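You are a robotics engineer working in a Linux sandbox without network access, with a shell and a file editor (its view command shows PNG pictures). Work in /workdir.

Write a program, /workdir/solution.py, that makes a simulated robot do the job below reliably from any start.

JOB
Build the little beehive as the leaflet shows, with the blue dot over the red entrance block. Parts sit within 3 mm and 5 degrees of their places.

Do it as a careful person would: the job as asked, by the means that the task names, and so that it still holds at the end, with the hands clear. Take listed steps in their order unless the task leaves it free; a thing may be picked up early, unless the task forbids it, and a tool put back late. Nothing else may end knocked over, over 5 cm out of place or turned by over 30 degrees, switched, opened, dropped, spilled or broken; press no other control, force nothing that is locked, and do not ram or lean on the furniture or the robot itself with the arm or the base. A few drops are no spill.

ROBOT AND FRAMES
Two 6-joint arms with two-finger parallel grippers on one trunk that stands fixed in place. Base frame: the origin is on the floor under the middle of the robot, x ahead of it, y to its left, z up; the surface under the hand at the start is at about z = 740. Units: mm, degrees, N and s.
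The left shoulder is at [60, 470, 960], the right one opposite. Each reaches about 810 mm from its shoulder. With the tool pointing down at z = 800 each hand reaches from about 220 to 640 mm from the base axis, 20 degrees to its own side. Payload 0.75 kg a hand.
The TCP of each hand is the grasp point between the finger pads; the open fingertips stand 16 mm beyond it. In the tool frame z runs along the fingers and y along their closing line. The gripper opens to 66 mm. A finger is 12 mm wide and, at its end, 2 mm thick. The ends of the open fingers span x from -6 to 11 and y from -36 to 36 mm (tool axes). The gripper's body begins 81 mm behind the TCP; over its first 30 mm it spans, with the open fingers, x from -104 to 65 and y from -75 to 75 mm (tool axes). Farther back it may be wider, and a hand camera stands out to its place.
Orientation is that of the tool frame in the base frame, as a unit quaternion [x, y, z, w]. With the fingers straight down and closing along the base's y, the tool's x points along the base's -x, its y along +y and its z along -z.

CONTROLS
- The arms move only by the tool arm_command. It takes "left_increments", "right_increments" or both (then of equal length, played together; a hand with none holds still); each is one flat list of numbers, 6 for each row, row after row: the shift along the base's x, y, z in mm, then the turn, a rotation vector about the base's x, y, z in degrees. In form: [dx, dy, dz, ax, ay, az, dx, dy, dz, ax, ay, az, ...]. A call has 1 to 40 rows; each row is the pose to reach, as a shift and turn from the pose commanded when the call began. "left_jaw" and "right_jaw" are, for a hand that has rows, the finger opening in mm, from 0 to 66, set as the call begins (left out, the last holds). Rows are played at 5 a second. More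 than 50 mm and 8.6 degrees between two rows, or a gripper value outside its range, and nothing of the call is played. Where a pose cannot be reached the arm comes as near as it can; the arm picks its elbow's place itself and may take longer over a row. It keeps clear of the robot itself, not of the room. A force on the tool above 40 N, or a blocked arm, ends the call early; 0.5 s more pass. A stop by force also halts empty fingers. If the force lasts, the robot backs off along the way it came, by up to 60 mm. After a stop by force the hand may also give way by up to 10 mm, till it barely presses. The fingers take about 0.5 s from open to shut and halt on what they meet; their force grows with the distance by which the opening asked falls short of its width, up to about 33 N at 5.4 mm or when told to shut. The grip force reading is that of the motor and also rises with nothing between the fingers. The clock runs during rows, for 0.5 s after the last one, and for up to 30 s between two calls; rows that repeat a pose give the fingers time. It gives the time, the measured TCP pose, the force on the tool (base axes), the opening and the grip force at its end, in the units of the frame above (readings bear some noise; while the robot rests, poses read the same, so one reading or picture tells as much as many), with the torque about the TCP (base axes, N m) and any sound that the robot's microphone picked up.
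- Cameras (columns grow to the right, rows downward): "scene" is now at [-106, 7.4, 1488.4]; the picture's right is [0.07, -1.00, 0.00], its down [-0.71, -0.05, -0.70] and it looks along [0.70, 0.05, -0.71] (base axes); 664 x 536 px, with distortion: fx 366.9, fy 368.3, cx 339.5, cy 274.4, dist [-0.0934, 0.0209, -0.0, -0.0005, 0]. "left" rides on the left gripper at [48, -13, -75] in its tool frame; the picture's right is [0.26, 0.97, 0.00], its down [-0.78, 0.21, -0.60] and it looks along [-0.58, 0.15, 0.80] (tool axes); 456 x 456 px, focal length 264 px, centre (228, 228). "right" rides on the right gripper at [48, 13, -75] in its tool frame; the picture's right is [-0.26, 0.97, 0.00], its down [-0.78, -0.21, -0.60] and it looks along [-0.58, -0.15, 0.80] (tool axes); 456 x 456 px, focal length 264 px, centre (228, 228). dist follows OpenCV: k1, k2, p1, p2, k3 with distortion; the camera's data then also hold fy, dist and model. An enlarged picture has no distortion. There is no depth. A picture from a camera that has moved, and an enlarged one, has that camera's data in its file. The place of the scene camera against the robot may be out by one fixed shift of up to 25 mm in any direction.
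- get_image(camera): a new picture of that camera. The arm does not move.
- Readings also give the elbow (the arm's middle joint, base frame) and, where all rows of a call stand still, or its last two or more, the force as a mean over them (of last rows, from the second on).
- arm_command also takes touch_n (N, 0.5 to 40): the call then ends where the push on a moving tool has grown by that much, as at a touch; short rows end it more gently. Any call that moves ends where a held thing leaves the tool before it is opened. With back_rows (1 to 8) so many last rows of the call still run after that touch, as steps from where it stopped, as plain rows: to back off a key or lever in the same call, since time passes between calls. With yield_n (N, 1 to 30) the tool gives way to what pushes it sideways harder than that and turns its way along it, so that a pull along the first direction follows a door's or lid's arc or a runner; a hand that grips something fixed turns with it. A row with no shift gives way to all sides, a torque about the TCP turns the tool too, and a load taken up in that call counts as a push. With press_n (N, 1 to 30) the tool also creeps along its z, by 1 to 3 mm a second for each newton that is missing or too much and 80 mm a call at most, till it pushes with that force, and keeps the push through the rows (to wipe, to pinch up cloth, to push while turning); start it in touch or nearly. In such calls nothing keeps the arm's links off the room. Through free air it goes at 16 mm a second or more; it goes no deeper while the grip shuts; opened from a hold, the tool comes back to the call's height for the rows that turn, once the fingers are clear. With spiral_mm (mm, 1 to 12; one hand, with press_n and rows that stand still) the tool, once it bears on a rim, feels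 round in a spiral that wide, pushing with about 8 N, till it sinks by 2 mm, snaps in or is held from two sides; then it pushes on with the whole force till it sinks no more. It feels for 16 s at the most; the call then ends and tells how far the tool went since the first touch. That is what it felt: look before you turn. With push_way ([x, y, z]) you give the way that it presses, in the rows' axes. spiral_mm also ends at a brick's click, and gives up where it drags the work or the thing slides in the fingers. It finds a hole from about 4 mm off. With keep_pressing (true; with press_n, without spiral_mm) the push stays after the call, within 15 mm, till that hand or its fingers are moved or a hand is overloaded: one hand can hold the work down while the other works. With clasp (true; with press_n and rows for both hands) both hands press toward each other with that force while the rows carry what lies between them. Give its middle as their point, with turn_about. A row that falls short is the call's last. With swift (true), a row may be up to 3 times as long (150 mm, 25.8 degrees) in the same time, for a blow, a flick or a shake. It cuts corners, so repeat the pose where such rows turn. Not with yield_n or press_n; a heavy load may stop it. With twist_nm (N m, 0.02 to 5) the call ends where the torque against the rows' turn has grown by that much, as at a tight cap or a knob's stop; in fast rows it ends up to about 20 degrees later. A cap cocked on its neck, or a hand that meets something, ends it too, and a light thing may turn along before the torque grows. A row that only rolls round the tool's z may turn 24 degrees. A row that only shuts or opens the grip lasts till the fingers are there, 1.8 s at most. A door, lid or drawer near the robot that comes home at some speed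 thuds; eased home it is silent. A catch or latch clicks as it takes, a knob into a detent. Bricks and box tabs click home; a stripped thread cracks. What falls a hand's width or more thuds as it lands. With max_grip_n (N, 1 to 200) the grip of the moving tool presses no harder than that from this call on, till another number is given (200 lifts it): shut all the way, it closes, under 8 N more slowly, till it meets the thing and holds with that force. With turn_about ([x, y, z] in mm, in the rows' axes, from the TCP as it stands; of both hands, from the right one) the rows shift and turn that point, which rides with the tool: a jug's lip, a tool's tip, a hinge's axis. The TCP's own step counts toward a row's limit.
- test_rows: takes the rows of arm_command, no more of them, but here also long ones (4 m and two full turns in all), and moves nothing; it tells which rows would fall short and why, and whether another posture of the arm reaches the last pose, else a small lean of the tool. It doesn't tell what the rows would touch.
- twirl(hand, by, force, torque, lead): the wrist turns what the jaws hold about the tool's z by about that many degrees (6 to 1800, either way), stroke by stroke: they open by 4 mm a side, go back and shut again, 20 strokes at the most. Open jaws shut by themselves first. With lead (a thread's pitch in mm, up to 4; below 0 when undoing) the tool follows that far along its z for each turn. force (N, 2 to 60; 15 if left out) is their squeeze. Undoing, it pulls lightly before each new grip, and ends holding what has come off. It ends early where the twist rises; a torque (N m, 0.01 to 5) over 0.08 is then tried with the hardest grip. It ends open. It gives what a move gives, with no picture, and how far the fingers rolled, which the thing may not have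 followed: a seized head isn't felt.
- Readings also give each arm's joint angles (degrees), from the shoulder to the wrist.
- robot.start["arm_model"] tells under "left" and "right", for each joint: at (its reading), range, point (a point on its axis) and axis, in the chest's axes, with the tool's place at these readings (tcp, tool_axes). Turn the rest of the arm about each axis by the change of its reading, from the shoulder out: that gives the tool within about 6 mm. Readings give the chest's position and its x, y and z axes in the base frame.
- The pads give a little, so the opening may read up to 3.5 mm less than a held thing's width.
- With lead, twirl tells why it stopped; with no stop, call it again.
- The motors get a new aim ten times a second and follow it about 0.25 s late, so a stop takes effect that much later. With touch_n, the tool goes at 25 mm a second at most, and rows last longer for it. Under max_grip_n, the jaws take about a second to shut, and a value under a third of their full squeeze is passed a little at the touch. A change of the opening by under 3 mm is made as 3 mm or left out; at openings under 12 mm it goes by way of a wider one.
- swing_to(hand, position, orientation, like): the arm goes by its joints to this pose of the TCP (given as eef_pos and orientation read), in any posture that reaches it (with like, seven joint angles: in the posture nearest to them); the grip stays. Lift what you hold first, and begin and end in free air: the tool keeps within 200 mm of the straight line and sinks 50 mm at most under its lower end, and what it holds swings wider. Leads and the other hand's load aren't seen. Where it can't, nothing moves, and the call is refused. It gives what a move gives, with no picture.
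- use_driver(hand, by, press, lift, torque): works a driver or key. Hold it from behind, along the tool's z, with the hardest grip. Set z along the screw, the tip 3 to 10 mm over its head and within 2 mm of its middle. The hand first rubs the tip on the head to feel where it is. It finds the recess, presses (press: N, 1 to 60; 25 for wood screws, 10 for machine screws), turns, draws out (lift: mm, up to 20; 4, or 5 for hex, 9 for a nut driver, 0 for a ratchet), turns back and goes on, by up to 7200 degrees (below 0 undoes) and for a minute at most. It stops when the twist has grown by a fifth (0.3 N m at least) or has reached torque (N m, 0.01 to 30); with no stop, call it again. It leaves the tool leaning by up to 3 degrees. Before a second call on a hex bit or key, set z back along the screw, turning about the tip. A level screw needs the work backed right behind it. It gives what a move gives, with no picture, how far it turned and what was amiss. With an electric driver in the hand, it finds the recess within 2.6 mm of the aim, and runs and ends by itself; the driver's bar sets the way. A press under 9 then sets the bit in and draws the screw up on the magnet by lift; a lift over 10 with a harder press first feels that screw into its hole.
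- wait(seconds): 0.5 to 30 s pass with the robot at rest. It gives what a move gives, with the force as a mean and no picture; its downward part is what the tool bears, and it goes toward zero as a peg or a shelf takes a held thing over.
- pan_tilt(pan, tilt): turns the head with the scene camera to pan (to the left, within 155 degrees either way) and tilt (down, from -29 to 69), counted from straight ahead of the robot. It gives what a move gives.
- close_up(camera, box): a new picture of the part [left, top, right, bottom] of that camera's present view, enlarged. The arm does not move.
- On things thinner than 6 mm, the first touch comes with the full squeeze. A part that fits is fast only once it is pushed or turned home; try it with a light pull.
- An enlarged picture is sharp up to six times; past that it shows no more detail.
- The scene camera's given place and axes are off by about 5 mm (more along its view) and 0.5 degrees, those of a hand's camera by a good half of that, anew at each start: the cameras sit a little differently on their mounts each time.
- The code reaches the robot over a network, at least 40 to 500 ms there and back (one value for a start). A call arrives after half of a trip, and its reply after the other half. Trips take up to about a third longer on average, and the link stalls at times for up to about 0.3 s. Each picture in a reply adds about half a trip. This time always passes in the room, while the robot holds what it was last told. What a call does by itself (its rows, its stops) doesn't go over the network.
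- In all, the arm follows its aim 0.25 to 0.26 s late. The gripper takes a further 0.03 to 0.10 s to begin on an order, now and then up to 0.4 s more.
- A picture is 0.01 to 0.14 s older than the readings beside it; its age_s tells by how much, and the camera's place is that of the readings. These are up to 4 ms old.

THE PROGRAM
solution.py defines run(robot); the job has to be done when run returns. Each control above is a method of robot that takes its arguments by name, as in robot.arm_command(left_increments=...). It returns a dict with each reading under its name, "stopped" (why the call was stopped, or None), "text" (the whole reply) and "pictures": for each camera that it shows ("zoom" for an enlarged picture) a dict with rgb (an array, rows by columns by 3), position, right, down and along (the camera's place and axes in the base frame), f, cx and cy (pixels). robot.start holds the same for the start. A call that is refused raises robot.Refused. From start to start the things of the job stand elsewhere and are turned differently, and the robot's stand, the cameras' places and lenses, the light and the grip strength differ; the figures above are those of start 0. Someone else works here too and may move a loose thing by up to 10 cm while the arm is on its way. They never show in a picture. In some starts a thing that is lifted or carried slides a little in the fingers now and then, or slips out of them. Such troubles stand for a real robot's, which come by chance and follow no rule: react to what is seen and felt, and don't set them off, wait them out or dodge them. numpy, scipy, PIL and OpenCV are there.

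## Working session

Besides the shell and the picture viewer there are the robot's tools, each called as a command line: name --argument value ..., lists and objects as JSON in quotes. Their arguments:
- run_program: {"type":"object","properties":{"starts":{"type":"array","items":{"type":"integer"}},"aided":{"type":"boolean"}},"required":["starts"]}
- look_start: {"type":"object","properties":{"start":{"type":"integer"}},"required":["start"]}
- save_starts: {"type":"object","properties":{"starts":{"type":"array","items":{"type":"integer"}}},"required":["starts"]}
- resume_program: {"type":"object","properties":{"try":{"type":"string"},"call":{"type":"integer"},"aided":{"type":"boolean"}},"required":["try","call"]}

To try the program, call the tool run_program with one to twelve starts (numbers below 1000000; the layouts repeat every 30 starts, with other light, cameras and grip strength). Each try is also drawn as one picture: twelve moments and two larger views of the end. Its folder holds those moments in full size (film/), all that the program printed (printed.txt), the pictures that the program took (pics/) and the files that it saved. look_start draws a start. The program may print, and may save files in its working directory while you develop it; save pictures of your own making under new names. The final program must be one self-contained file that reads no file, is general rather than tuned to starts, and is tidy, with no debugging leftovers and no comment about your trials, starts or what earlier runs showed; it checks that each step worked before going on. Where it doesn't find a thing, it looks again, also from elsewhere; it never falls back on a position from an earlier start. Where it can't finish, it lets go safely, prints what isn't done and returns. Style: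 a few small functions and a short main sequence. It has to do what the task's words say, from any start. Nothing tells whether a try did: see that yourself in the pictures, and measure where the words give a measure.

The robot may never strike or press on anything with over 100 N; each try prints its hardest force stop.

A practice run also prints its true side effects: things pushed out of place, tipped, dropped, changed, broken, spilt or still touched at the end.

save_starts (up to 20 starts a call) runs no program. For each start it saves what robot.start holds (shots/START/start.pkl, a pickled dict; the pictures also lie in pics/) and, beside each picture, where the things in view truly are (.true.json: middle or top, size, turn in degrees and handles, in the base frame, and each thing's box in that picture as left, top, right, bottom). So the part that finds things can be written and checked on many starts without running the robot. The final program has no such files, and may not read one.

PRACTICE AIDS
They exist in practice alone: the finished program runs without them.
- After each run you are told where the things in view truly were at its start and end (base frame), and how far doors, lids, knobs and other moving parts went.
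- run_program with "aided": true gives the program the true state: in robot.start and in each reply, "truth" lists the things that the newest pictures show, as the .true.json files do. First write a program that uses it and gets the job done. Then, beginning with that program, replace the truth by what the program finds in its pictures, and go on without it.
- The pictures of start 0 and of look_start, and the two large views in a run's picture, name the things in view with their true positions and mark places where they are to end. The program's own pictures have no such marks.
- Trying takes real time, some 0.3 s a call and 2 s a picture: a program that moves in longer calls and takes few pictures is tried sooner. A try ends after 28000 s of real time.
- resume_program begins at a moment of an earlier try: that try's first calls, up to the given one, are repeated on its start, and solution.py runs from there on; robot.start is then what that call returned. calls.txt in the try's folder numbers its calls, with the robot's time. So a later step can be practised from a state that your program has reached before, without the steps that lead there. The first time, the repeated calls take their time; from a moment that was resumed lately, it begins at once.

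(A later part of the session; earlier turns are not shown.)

View /workdir/runs/008_start4/film.png

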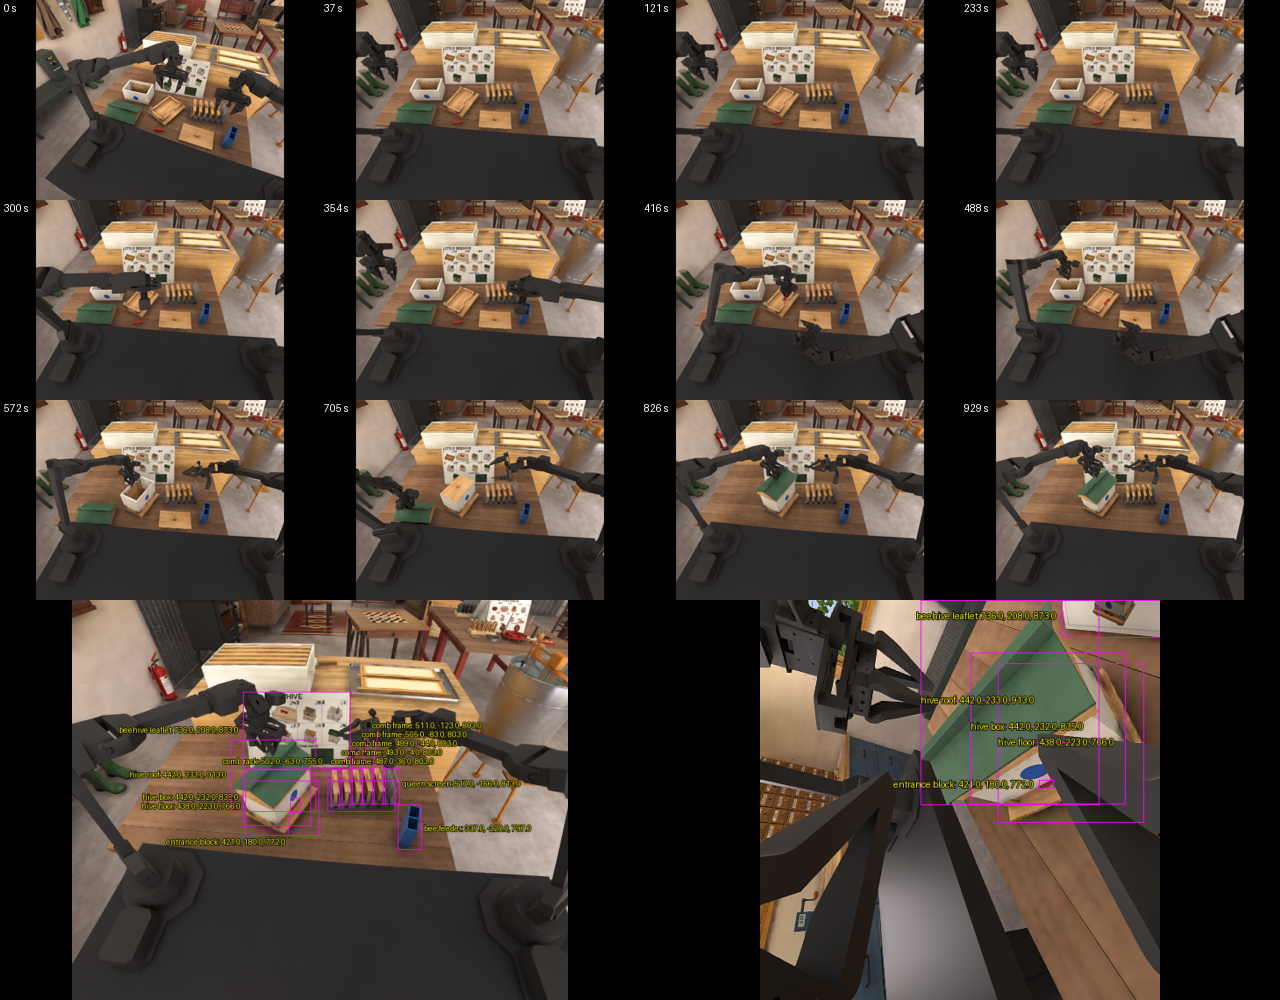

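```bash
cd /workdir; ls runs/008_start4 | head -20; ls runs/008_start4 | wc -l; ls runs/008_start4/pics | head; du -sh runs/008_start4; cut -c1-230 runs/008_start4/log.txt | head -190
```

```text
calls.txt
film
film.png
log.txt
ov_0005.jpg
ov_0006.jpg
ov_0007.jpg
ov_0008.jpg
ov_0009.jpg
ov_0010.jpg
ov_0011.jpg
ov_0012.jpg
ov_0013.jpg
ov_0014.jpg
ov_0016.jpg
ov_0019.jpg
ov_0022.jpg
ov_0025.jpg
ov_0028.jpg
ov_0031.jpg
59
000_left.json
000_left.png
000_right.json
000_right.png
000_scene.json
000_scene.png
005_scene.json
005_scene.png
006_zoom.json
006_zoom.png
44M	runs/008_start4
   1     2 . swing_to 
   2     4 . swing_to 
   3     6 . pan_tilt 
   4     6 . get_image 
   4     6 NEWKEYS {'taken': ''}
   4     6 > survey
   5     6  NEWKEYS {'0.90 times; it has an f, cx and cy of its own': ''}
   5     6  > spot scene roof
   5     6   = best_fit roof 0.51 [0.52] [301.4 510.1 740. ] [  0.    0.  -87.4] d [ 1.6 -1.5  0.   0.   0.  -3.4] TRUE d=[-7.4  3.9 -0. ] yaw -87.0 tilt 0 z [740.0, 816.0]
   6     6   NEWKEYS {'4.66 times; it has an f, cx and cy of its own': ''}
   6     6   = best_fit roof 0.42 [0.42] [301.1 509.9 740. ] [  0.    0.  -87.7] d [ 0.2 -0.3  0.   0.   0.  -0.2] TRUE d=[-7.   4.1 -0. ] yaw -87.0 tilt 0 z [740.0, 816.0]
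   6     6  < spot 1.00 cpu 51.8
   6     6  > spot scene feeder
   6     6   = best_fit feeder 0.59 [0.6] [ 344.1 -226.1  740. ] [ 0.   0.  76.3] d [2.5 3.6 0.  0.  0.  4.3] TRUE d=[-7.1  6.1 -0. ] yaw 77.0 tilt 0 z [740.0, 854.0]
   7     6   NEWKEYS {'5.73 times; it has an f, cx and cy of its own': ''}
   7     6   = best_fit feeder 0.75 [0.75] [ 343.4 -225.9  739.9] [ 0.   0.1 76.5] d [-0.   0.8 -0.1  0.   0.1  0.2] TRUE d=[-6.4  5.9  0.1] yaw 77.0 tilt 0 z [740.0, 854.0]
   7     6  < spot 1.00 cpu 45.0
   7     6  > spot scene leaflet
   7     6   = best_fit leaflet 0.75 [0.75] [746.2 201.1 740. ] [  0.    0.  -83.9] d [   1.1    8.9   -0.    -0.    -0.  -169.9] 
   8     6   NEWKEYS {'3.93 times; it has an f, cx and cy of its own': ''}
   8     6   = best_fit leaflet 0.52 [0.52] [748.  201.7 740. ] [ -0.  -0. -84.] d [-0.4  1.9  0.  -0.  -0.  -0.1] 
   8     6  < spot 1.00 cpu 22.8
   8     6  > spot scene box
   8     6   = best_fit box 0.75 [0.75] [505.8 486.4 740. ] [  0.    0.  -86.1] d [ 2.3 -1.7 -0.   0.   0.  -2.1] TRUE d=[-7.6  5.6  0. ] yaw -86.0 tilt 0 z [740.0, 850.0]
   9     6   NEWKEYS {'5.44 times; it has an f, cx and cy of its own': ''}
   9     6   = best_fit box 0.79 [0.79] [506.3 487.2 739.9] [ -0.1   0.1 -85.7] d [-0.8  0.6 -0.1 -0.1  0.1  0.4] TRUE d=[-8.2  4.9  0.1] yaw -86.0 tilt 0 z [740.0, 850.0]
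   9     6  < spot 1.00 cpu 112.6
   9     6  > spot scene rack
   9     6   = best_fit rack 0.68 [0.67] [508.2 -70.3 740. ] [  0.   0. -82.] d [ 5.8  5.3 -0.   0.   0.   2. ] 
  10     6   NEWKEYS {'5.79 times; it has an f, cx and cy of its own': ''}
  10     6   = best_fit rack 0.62 [0.63] [507.7 -69.6 740.1] [ -0.   -0.  -81.6] d [-0.7 -0.4  0.1 -0.  -0.   0.4] 
  10     6  < spot 1.00 cpu 291.4
  10     6  > spot scene floor
  10     6   = best_fit floor 0.64 [0.64] [450.6 227.2 740. ] [  0.    0.  -23.9] d [-1.7 -1.4  0.  -0.  -0.   0.1] TRUE d=[-8.3  5.4 -6.2] yaw -23.0 tilt 0 z [740.0, 792.0]
  11     6   NEWKEYS {'4.99 times; it has an f, cx and cy of its own': ''}
  11     6   = best_fit floor 0.63 [0.63] [450.9 227.2 740.2] [  0.1   0.  -23.8] d [0.2 0.1 0.2 0.1 0.  0.1] TRUE d=[-8.6  5.4 -6.3] yaw -23.0 tilt 0 z [740.0, 792.0]
  11     6  < spot 1.00 cpu 115.6
  11     6  > spot scene board
  11     6   = best_fit board 0.83 [0.83] [314.1 -37.1 740. ] [  0.   0. -89.] d [-0.9  0.2  0.   0.   0.  -5. ] TRUE d=[-7.1  6.1 -0. ] yaw -89.0 tilt 0 z [740.0, 768.0]
  12     6   NEWKEYS {'5.91 times; it has an f, cx and cy of its own': ''}
  12     6   = best_fit board 0.74 [0.74] [313.4 -36.7 740. ] [ -0.   -0.  -89.1] d [-0.4 -0.6  0.  -0.  -0.  -0.1] TRUE d=[-6.4  5.7 -0. ] yaw -89.0 tilt 0 z [740.0, 768.0]
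  12     6  < spot 1.00 cpu 68.8
  12     6  > spot scene block
  12     6   = best_fit block 0.49 [0.49] [266.  209.7 740. ] [  0.    0.  -73.6] d [ 0.3 -0.8 -0.  -0.  -0.  -1.6] TRUE d=[-7.   5.3  0.3] yaw -76.0 tilt 0 z [740.0, 755.0]
  13     6   NEWKEYS {'5.84 times; it has an f, cx and cy of its own': ''}
  13     6   = best_fit block 0.56 [0.56] [266.5 210.3 740. ] [  0.    0.  -75.7] d [-0.5  0.7 -0.   0.   0.  -2. ] TRUE d=[-7.5  4.7  0.3] yaw -76.0 tilt 0 z [740.0, 755.0]
  13     6  < spot 1.00 cpu 20.4
  13     6  > spot scene screen
  13     6   = best_fit screen 0.49 [0.49] [ 538.2 -179.7  740. ] [ 0.   0.  97.4] d [  -7.9  -26.8   -0.    -0.     0.  -178.6] TRUE d=[-21.2  13.7  11.5] yaw -81.0 tilt 4 z [752.0, 875.0]
  14     6   NEWKEYS {'5.80 times; it has an f, cx and cy of its own': ''}
  14     6   = best_fit screen 0.39 [0.39] [ 538.9 -179.9  740. ] [ 0.   0.  98.5] d [-0.3 -0.6  0.   0.   0.   1.1] TRUE d=[-21.9  13.9  11.5] yaw -81.0 tilt 4 z [752.0, 875.0]
  14     6  < spot 1.00 cpu 77.0
  14     6  > calibrate left
  14     6   > travel left
  15   271    . l 33 [ 112.2 -163.4  -42.5   32.2   16.6 -117.1]  at [399.1, 359.5, 1040.3] F [-5.8, 4.6, -3.0] op 66.0 0.1 
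  15   271    NEWKEYS {"left joints allow a turn about the tool's z of": [90.0, -250.0]}
  16   271   NEWKEYS {'1.00 times; it has an f, cx and cy of its own': ''}
  16   271   = fit 2 0.77
  16   271   = fit 13 0.66
  16   271   > travel left
  17   281    . l 40 [ -18.7 -126.5  -10.9  -23.4    0.4  160.2]  at [378.8, 231.6, 1027.9] F [-7.2, 3.2, -2.9] op 66.0 0.1 
  18   284    . l 13 [  4.5 -25.5  17.3  -5.2  17.   29. ]  at [384.0, 205.0, 1045.1] F [-8.0, 3.7, -4.5] op 66.0 0.0 
  19   284   = fit 2 0.82
  19   284   = fit 13 0.69
  19   284   > travel left
  20   294    . l 40 [ -55.1  -19.   -43.6   13.6  -43.9 -157.4]  at [333.8, 186.1, 1000.0] F [5.5, -5.4, 0.3] op 66.0 0.1 
  21   300    . l 25 [-12.9 -33.   23.6  35.7 -10.9 -73.2]  at [321.0, 152.3, 1023.3] F [2.6, -7.2, 1.1] op 66.0 0.0 
  22   300   = fit 2 0.74
  22   300   = fit 13 0.70
  22   300   > travel left
  23   310    . l 40 [  4.1 -22.5  -9.9 -27.1   6.2 156.2]  at [321.2, 131.2, 1015.9] F [-8.5, 8.7, -2.5] op 66.0 0.1 
  24   312    . l 6 [ 2.1 -3.   5.8  1.7  4.4 11.6]  at [323.5, 127.9, 1021.8] F [-8.5, 8.8, -3.7] op 66.0 0.0 
  25   312   = fit 2 0.79
  25   312   = fit 13 0.63
  25   312   > travel left
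  26   318    . l 21 [-39.5 393.4  67.4   2.9 -23.6  -0.1]  at [288.1, 519.2, 1092.9] F [5.9, 0.5, 3.9] op 66.0 0.0 
  26   318  > calibrate right
  26   318   > travel right
  27   325    . r 33 [112.2 163.4 -42.5 -32.2  16.6 117.1]  at [399.2, -360.6, 1040.8] F [-5.8, -4.0, -3.3] op 66.0 0.0 
  27   325    NEWKEYS {"right joints allow a turn about the tool's z of": [250.0, -90.0]}
  28   325   = fit 2 0.82
  28   325   = fit 13 0.73
  28   325   > travel right
  29   335    . r 40 [ -17.4  133.   -16.6   21.7   -5.3 -161.2]  at [380.4, -224.6, 1022.6] F [-9.2, -3.5, -3.8] op 66.0 0.1 
  30   338    . r 12 [  2.   25.1  11.9   3.7  14.  -27.3]  at [382.8, -198.4, 1033.9] F [-6.9, -4.1, -2.5] op 66.0 0.0 
  31   338   = fit 2 0.78
  31   338   = fit 13 0.71
  31   338   > travel right
  32   348    . r 40 [-45.9  20.3 -28.9 -17.5 -32.8 159.5]  at [343.2, -178.8, 1003.2] F [6.5, 9.0, 1.4] op 66.0 0.0 
  33   354    . r 25 [-14.   37.2  29.7 -39.5  -8.7  70.9]  at [328.1, -142.2, 1032.0] F [2.2, 4.2, -0.5] op 66.0 0.0 
  34   354   = fit 2 0.77
  34   354   = fit 13 0.65
  34   354   > travel right
  35   364    . r 40 [   2.1   17.3  -21.6   36.1   -1.6 -154.1]  at [325.6, -124.1, 1013.9] F [-9.9, -9.5, -4.7] op 66.0 0.1 
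  36   366    . r 6 [  1.4   2.8   4.8  -1.4   3.7 -11.9]  at [327.8, -121.1, 1018.2] F [-2.9, -2.2, 0.6] op 66.0 0.1 
  37   366   = fit 2 0.83
  37   366   = fit 13 0.69
  37   366   > travel right
  38   372    . r 21 [ -44.2 -399.8   70.5    1.7  -21.1    0.3]  at [287.9, -519.7, 1094.3] F [6.0, 0.7, 5.1] op 66.0 0.0 
  38   372 < survey  cpu 812.1
  38   372 > fit_part block
  38   372  > choose_plan block
  38   372  < choose_plan P(0.4 V(left 0.2 G(15,[ 0.  0. 12.],tilt 10,side 0)) - V(left 0.1 G(15,[ 0.  0. 12.],tilt 10,side 0)) [427.2 175.8 763. ] [  0.1   0.  -23.6]) cpu 0.5
  38   372  > pick block V(left 0.2 G(15,[ 0.  0. 12.],tilt 10,side 0))
  38   372   > close_on left block G(15,[ 0.  0. 12.],tilt 10,side 0)
  39   374    . l 3 [ 0.  0.  0.  0. -0.  0.] {'left_jaw': 32.0} at [287.6, 520.5, 1093.0] F [5.3, 0.9, 4.4] op 32.0 0.1 
  39   374    NEWKEYS {'left_mean force': [5.4, 1.28, 4.18], 'right_mean force': [6.14, 0.24, 4.95]}
  39   374    > travel left
  40   379     . l 23 [ -20.7 -319.4 -284.3    4.5   10.8  -72.7]  at [261.0, 205.1, 809.0] F [-5.0, 5.6, 2.4] op 32.0 0.1 
  41   379    NEWKEYS {'2.01 times; it has an f, cx and cy of its own': ''}
  42   379    = track block 0.58 [0.59, 0.52] [266.4 211.7 740.1] [  0.   -0.  -75.9] d [-0.   0.2 -0.   0.  -0.  -0.2] TRUE d=[-7.4  3.3  0.2] yaw -76.0 tilt 0 z [740.0, 755.0]
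  43   382    . l 5 [ -5.1  10.4 -26.1   0.7   0.4  -0. ]  at [258.9, 210.7, 785.4] F [0.4, -1.1, 3.7] op 32.0 0.0 
  44   383    . l 2 [ 6.8 -8.2  9.3 -1.6 -1.4 -0.1]  at [260.3, 210.6, 785.9] F [-0.2, 0.3, -5.8] op 32.0 0.1 
  44   383    settled [-0.0, 0.55, -0.2, -0.13, 0.04, -0.28] q [-53.1  22.8 117.5   1.6  49.9  18.7]
  45   383    NEWKEYS {'1.77 times; it has an f, cx and cy of its own': ''}
  46   383    NEWKEYS {'5.85 times; it has an f, cx and cy of its own': ''}
  46   383    = track block 0.55 [0.57, 0.45] [266.4 211.8 740.1] [  0.   -0.  -75.9] d [-0.1  0.  -0.   0.  -0.   0. ] TRUE d=[-7.4  3.2  0.2] yaw -76.0 tilt 0 z [740.0, 755.0]
  47   386    . l 5 [ -6.9  12.  -32.6   1.5   1.2  -0.7]  at [258.7, 214.8, 762.4] F [0.3, -2.0, 4.0] op 32.0 0.1 
  48   387    . l 2 [ 4.5 -5.1  2.  -0.6 -0.7  1.1]  at [259.9, 214.9, 761.7] F [-4.6, 4.5, 3.6] op 32.0 0.1 
  49   388    . l 2 [-5.6  0.4  4.8  0.1 -0.2 -0.5]  at [258.5, 215.5, 762.5] F [5.1, -6.1, -5.1] op 32.0 0.2 
  50   389    . l 2 [ 2.6  0.7 -0.2 -0.6  0.3 -0.1]  at [257.7, 214.4, 762.4] F [1.9, -3.6, -4.9] op 32.0 0.0 
  51   390    . l 2 [ 3.2 -1.2 -4.3  0.6 -0.   0.5]  at [259.6, 214.0, 761.7] F [-4.9, 5.1, 3.5] op 32.0 0.0 
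  52   391    . l 2 [-1.3  2.1  4.3 -0.3 -0.3 -0.1]  at [259.5, 215.0, 761.4] F [3.8, -6.2, -5.0] op 32.0 0.1 
  53   392    . l 2 [-0.1  0.2  0.8 -0.1 -0.1 -0. ]  at [259.4, 215.2, 762.3] F [4.8, -5.7, -5.6] op 32.0 0.1 
  53   392    settled [0.16, 0.22, -0.1, -0.04, -0.1, 0.12] q [-52.8  25.9 118.8   1.9  45.4  18.8]
  54   394    . l 3 [ 0.  0.  0.  0. -0. -0.] {'left_jaw': 0.0} at [259.9, 215.6, 762.3] F [3.7, -5.3, 1.0] op 13.8 33.2 
  55   397   . l 12 [ 0.4 -3.  77.1 -0.8 -0.  -0.9]  at [258.5, 215.0, 836.5] F [-1.4, 0.1, -5.6] op 13.8 33.5 
  55   397  > place block V(left 0.1 G(15,[ 0.  0. 12.],tilt 10,side 0))
  55   397   > viewpoint right
  55   397   > travel right
  56   407    . r 40 [ 98.7 368.5 -83.5 -82.3  13.9 144.6]  at [384.0, -158.2, 1005.2] F [-3.9, -8.9, -1.0] op 66.0 0.0 
  57   412    . r 24 [-237.   215.7  -57.8  -38.8  -20.3   64.7]  at [151.1, 58.5, 946.5] F [0.6, -5.9, 1.4] op 66.0 0.1 
  57   412   > travel left
  58   416    . l 17 [164.7 -30.6  -1.5   1.2   2.7  51.7]  at [423.8, 180.0, 838.0] F [-9.7, 7.4, 0.8] op 13.8 33.1 
  58   416   > aim left 52.03 2.00
  59   416    NEWKEYS {'1.51 times; it has an f, cx and cy of its own': ''}
  60   416    NEWKEYS {'4.85 times; it has an f, cx and cy of its own': ''}
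  61   416    NEWKEYS {'5.92 times; it has an f, cx and cy of its own': ''}
  61   416    = track floor 0.66 [0.83, 0.68, 0.62] [450.3 228.6 740.6] [  0.1   0.1 -23.6] d [0.  0.1 0.  0.  0.  0. ] TRUE d=[-8.2  4.1 -6.8] yaw -23.0 tilt 0 z [740.0, 792.0]
  61   416    = track block 0.71 [0.71, 0.62, 0.77] [428.  176.2 815.1] [  2.   -0.2 -23.8] d [ 0.5  0.9  1.   1.9 -0.2  0. ] TRUE d=[-7.9  4.1  0.1] yaw -24.0 tilt 0 z [815.0, 830.0]
  62   420    . l 3 [-1.6  1.3  4.9 -2.1  0.6 -0.3]  at [423.4, 180.2, 836.6] F [7.4, -6.7, -2.0] op 13.8 33.4 
  63   421    . l 2 [ 3.3 -2.2  4.7 -0.6 -0.6 -0.3]  at [423.6, 181.0, 836.7] F [0.2, -1.7, -3.8] op 13.8 32.6 
  64   422    . l 2 [-5.6 -2.2 -1.4  0.5  0.  -0.9]  at [423.7, 180.0, 838.7] F [10.3, -7.0, -2.8] op 13.8 33.6 
  65   423    . l 2 [ 1.2 -0.9 -5.5  0.4  0.4  0.9]  at [424.3, 180.0, 838.4] F [2.6, -0.4, -0.4] op 13.8 33.1 
  66   424    . l 2 [ 2.2  3.4 -0.1 -0.1  0.4  0.9]  at [422.7, 179.6, 838.9] F [-4.5, 2.5, 0.3] op 13.8 33.4 
  67   426    . l 2 [ 1.8  0.4 -0.9 -0.1 -0.4 -1.1]  at [423.4, 180.7, 838.6] F [-7.9, 4.4, -0.5] op 13.8 33.2 
  68   427    . l 2 [-2.8 -4.4 -0.4  0.2 -0.   0.2]  at [423.8, 180.4, 838.7] F [-7.7, 6.7, 0.7] op 13.8 33.1 
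  69   428    . l 2 [ 0.2 -0.2 -0.6  0.   0.   0.2]  at [424.2, 180.0, 838.9] F [-8.2, 6.1, -0.6] op 13.8 32.7 
  69   428    settled [-0.29, 0.06, -0.83, 0.0, -0.09, -0.17] q [-35.5  37.2  78.1  -7.4  75.  -10.6]
  70   428    NEWKEYS {'1.49 times; it has an f, cx and cy of its own': ''}
  71   428    NEWKEYS {'4.80 times; it has an f, cx and cy of its own': ''}
  72   428    = track floor 0.66 [0.84, 0.68, 0.62] [450.3 228.6 740.6] [  0.1   0.1 -23.6] d [-0.  -0.1  0.   0.   0.  -0. ] TRUE d=[-8.1  4.1 -6.8] yaw -23.0 tilt 0 z [740.0, 792.0]
  72   428    = track block 0.70 [0.69, 0.61, 0.77] [427.9 175.9 815.7] [  0.3  -0.1 -23.4] d [ 0.1  0.  -0.1  0.2 -0.1  0.1] TRUE d=[-7.9  4.2 -0.4] yaw -23.0 tilt 2 z [815.0, 831.0]
  73   431    . l 2 [-1.1  6.1 -3.   0.2  0.9 -0.3]  at [424.0, 180.2, 838.8] F [-1.5, -0.6, 2.0] op 13.8 32.8 
  74   432    . l 2 [ 0.1 -0.7 -0.4 -0.3 -0.1 -0.1]  at [424.2, 179.6, 838.9] F [1.0, -2.3, 3.1] op 13.8 33.3 
  75   433    . l 2 [ 2.3 -1.3  2.   0.1 -0.2  1.2]  at [423.2, 179.8, 837.8] F [-10.4, 6.7, 0.3] op 13.8 33.2 
  76   434    . l 2 [-0.8  0.8  5.7 -0.5 -0.4 -0.9]  at [423.5, 179.6, 837.5] F [7.4, -5.7, -2.4] op 13.8 33.0 
  77   435    . l 2 [ 2.7 -1.2  3.2 -0.3 -0.4  0. ]  at [423.4, 180.2, 838.3] F [-3.5, 2.1, -2.5] op 13.8 33.4 
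  78   437    . l 2 [-4.8 -2.9 -1.9  0.1  0.1 -0.6]  at [423.8, 180.0, 838.2] F [3.6, -2.3, -2.4] op 13.8 33.4 
  78   437    settled [-0.09, 0.07, 0.05, -0.04, 0.04, 0.05] q [-35.4  37.4  78.1  -7.5  75.2 -10.2]
  78   437   > sink left 22.70
  79   439    . l 8 [ -1.2   0.9 -25.7   0.6   0.7   0.2]  at [424.5, 179.7, 822.2] F [-1.3, 1.2, 2.8] op 13.8 33.5 
  80   441    . l 6 [ -0.5   0.3 -13.3   0.5   0.3   0.8]  at [423.6, 180.2, 808.3] F [-2.3, 3.1, 2.6] op 13.8 33.1 
  80   441   < sink 1.00 cpu 0.0
  80   441   > insert left
  80   441    > aim left 22.70 1.00
  82   441     NEWKEYS {'5.63 times; it has an f, cx and cy of its own': ''}
  83   441     = track floor 0.66 [0.85, 0.63, 0.65] [450.2 228.6 740.7] [  0.1   0.1 -23.6] d [-0.1  0.   0.   0.   0.   0. ] TRUE d=[-8.   4.1 -6.8] yaw -23.0 tilt 0 z [740.0, 792.0]
  83   441     = track block 0.64 [0.55, 0.6, 0.72] [426.6 175.7 785.5] [  0.1   0.4 -23.3] d [-0.3 -0.2  0.6 -0.   0.1  0.1] TRUE d=[-7.7  4.3 -0.3] yaw -23.0 tilt 2 z [784.0, 801.0]
  84   444     . l 2 [ 2.9 -1.3  9.7 -0.8 -1.3 -0.7]  at [424.4, 179.7, 807.0] F [8.5, -5.5, -4.1] op 13.8 33.4 
  85   445     . l 2 [ 2.4  4.7  1.6 -0.   0.2  0.5]  at [424.3, 180.8, 808.4] F [9.8, -8.1, -4.2] op 13.8 33.2 
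  86   446     . l 2 [-0.  -0.4 -7.3  0.4  0.7  0. ]  at [423.2, 180.8, 809.5] F [-8.7, 5.4, 1.7] op 13.8 32.8 
  87   448     . l 2 [-1.5 -4.6 -1.1 -0.1 -0.5 -0.7]  at [424.7, 180.6, 808.8] F [-8.7, 6.7, 2.6] op 13.8 32.5 
  88   449     . l 2 [-0.8 -0.  -0.3  0.1  0.2 -0.1]  at [424.6, 179.9, 809.0] F [-6.3, 4.5, 2.0] op 13.8 32.9 
  89   450     . l 2 [-0.4  0.3 -0.5  0.1  0.1 -0. ]  at [423.8, 180.4, 808.3] F [-9.7, 5.5, 1.4] op 13.8 32.9 
  90   451     . l 2 [ 0.7 -0.4  7.4 -0.4 -0.8  0.7]  at [424.1, 179.9, 808.2] F [3.0, -1.8, -1.9] op 13.8 32.5 
  91   452     . l 2 [-0.2  0.1  0.3 -0.  -0.   0. ]  at [424.1, 179.9, 808.2] F [3.8, -1.0, -3.0] op 13.8 33.0 
  91   452     settled [-0.04, -0.38, 0.25, 0.06, 0.05, 0.04] q [-35.4  40.1  79.3  -7.7  71.1  -9.9]
  91   452    > sink left 18.70
  92   453     . l 3 [ -2.1   2.  -13.2   0.7   0.9   0.1]  at [425.3, 179.7, 805.5] F [1.9, -0.7, 4.1] op 13.8 32.9 
  92   453    < sink 1.00 cpu 0.0
  93   454    . l 2 [ 3.9  2.9  1.1 -0.1  0.1  0.6]  at [425.0, 179.9, 805.3] F [-4.0, 2.4, 1.4] op 13.8 32.6 
  94   456    . l 2 [-0.6  0.4 -0.9  0.2  0.2 -0. ]  at [422.7, 181.0, 803.0] F [-8.0, 4.7, 2.8] op 13.8 32.9 
  95   457    . l 2 [ 2.  -6.9 11.6 -1.  -1.8 -0.7]  at [423.9, 180.3, 802.9] F [2.8, -1.0, -4.0] op 13.8 32.9 
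  96   458    . l 2 [-0.3  0.4  1.6  0.1  0.  -0.8]  at [424.2, 180.9, 804.8] F [-1.6, 1.4, -4.2] op 13.8 32.7 
  97   459    . l 2 [-2.   0.9 -2.6  0.   0.3  0.1]  at [424.9, 179.7, 804.7] F [7.5, -4.9, -4.2] op 13.8 33.3 
  98   460    . l 2 [ 2.5  4.4 -0.5 -0.1  0.2  0.7]  at [424.5, 180.0, 804.3] F [9.3, -8.3, -3.3] op 13.8 32.9 
  99   461    . l 2 [ 0.   0.1 -7.7  0.3  0.8  0.2]  at [424.9, 179.7, 804.5] F [-6.2, 2.7, 0.8] op 13.8 32.6 
  99   461    settled [-0.55, -0.26, -0.21, 0.4, -0.14, -0.0] q [-35.3  40.5  79.4  -8.   70.4  -9.7]
  99   461    > sink left 9.70
```

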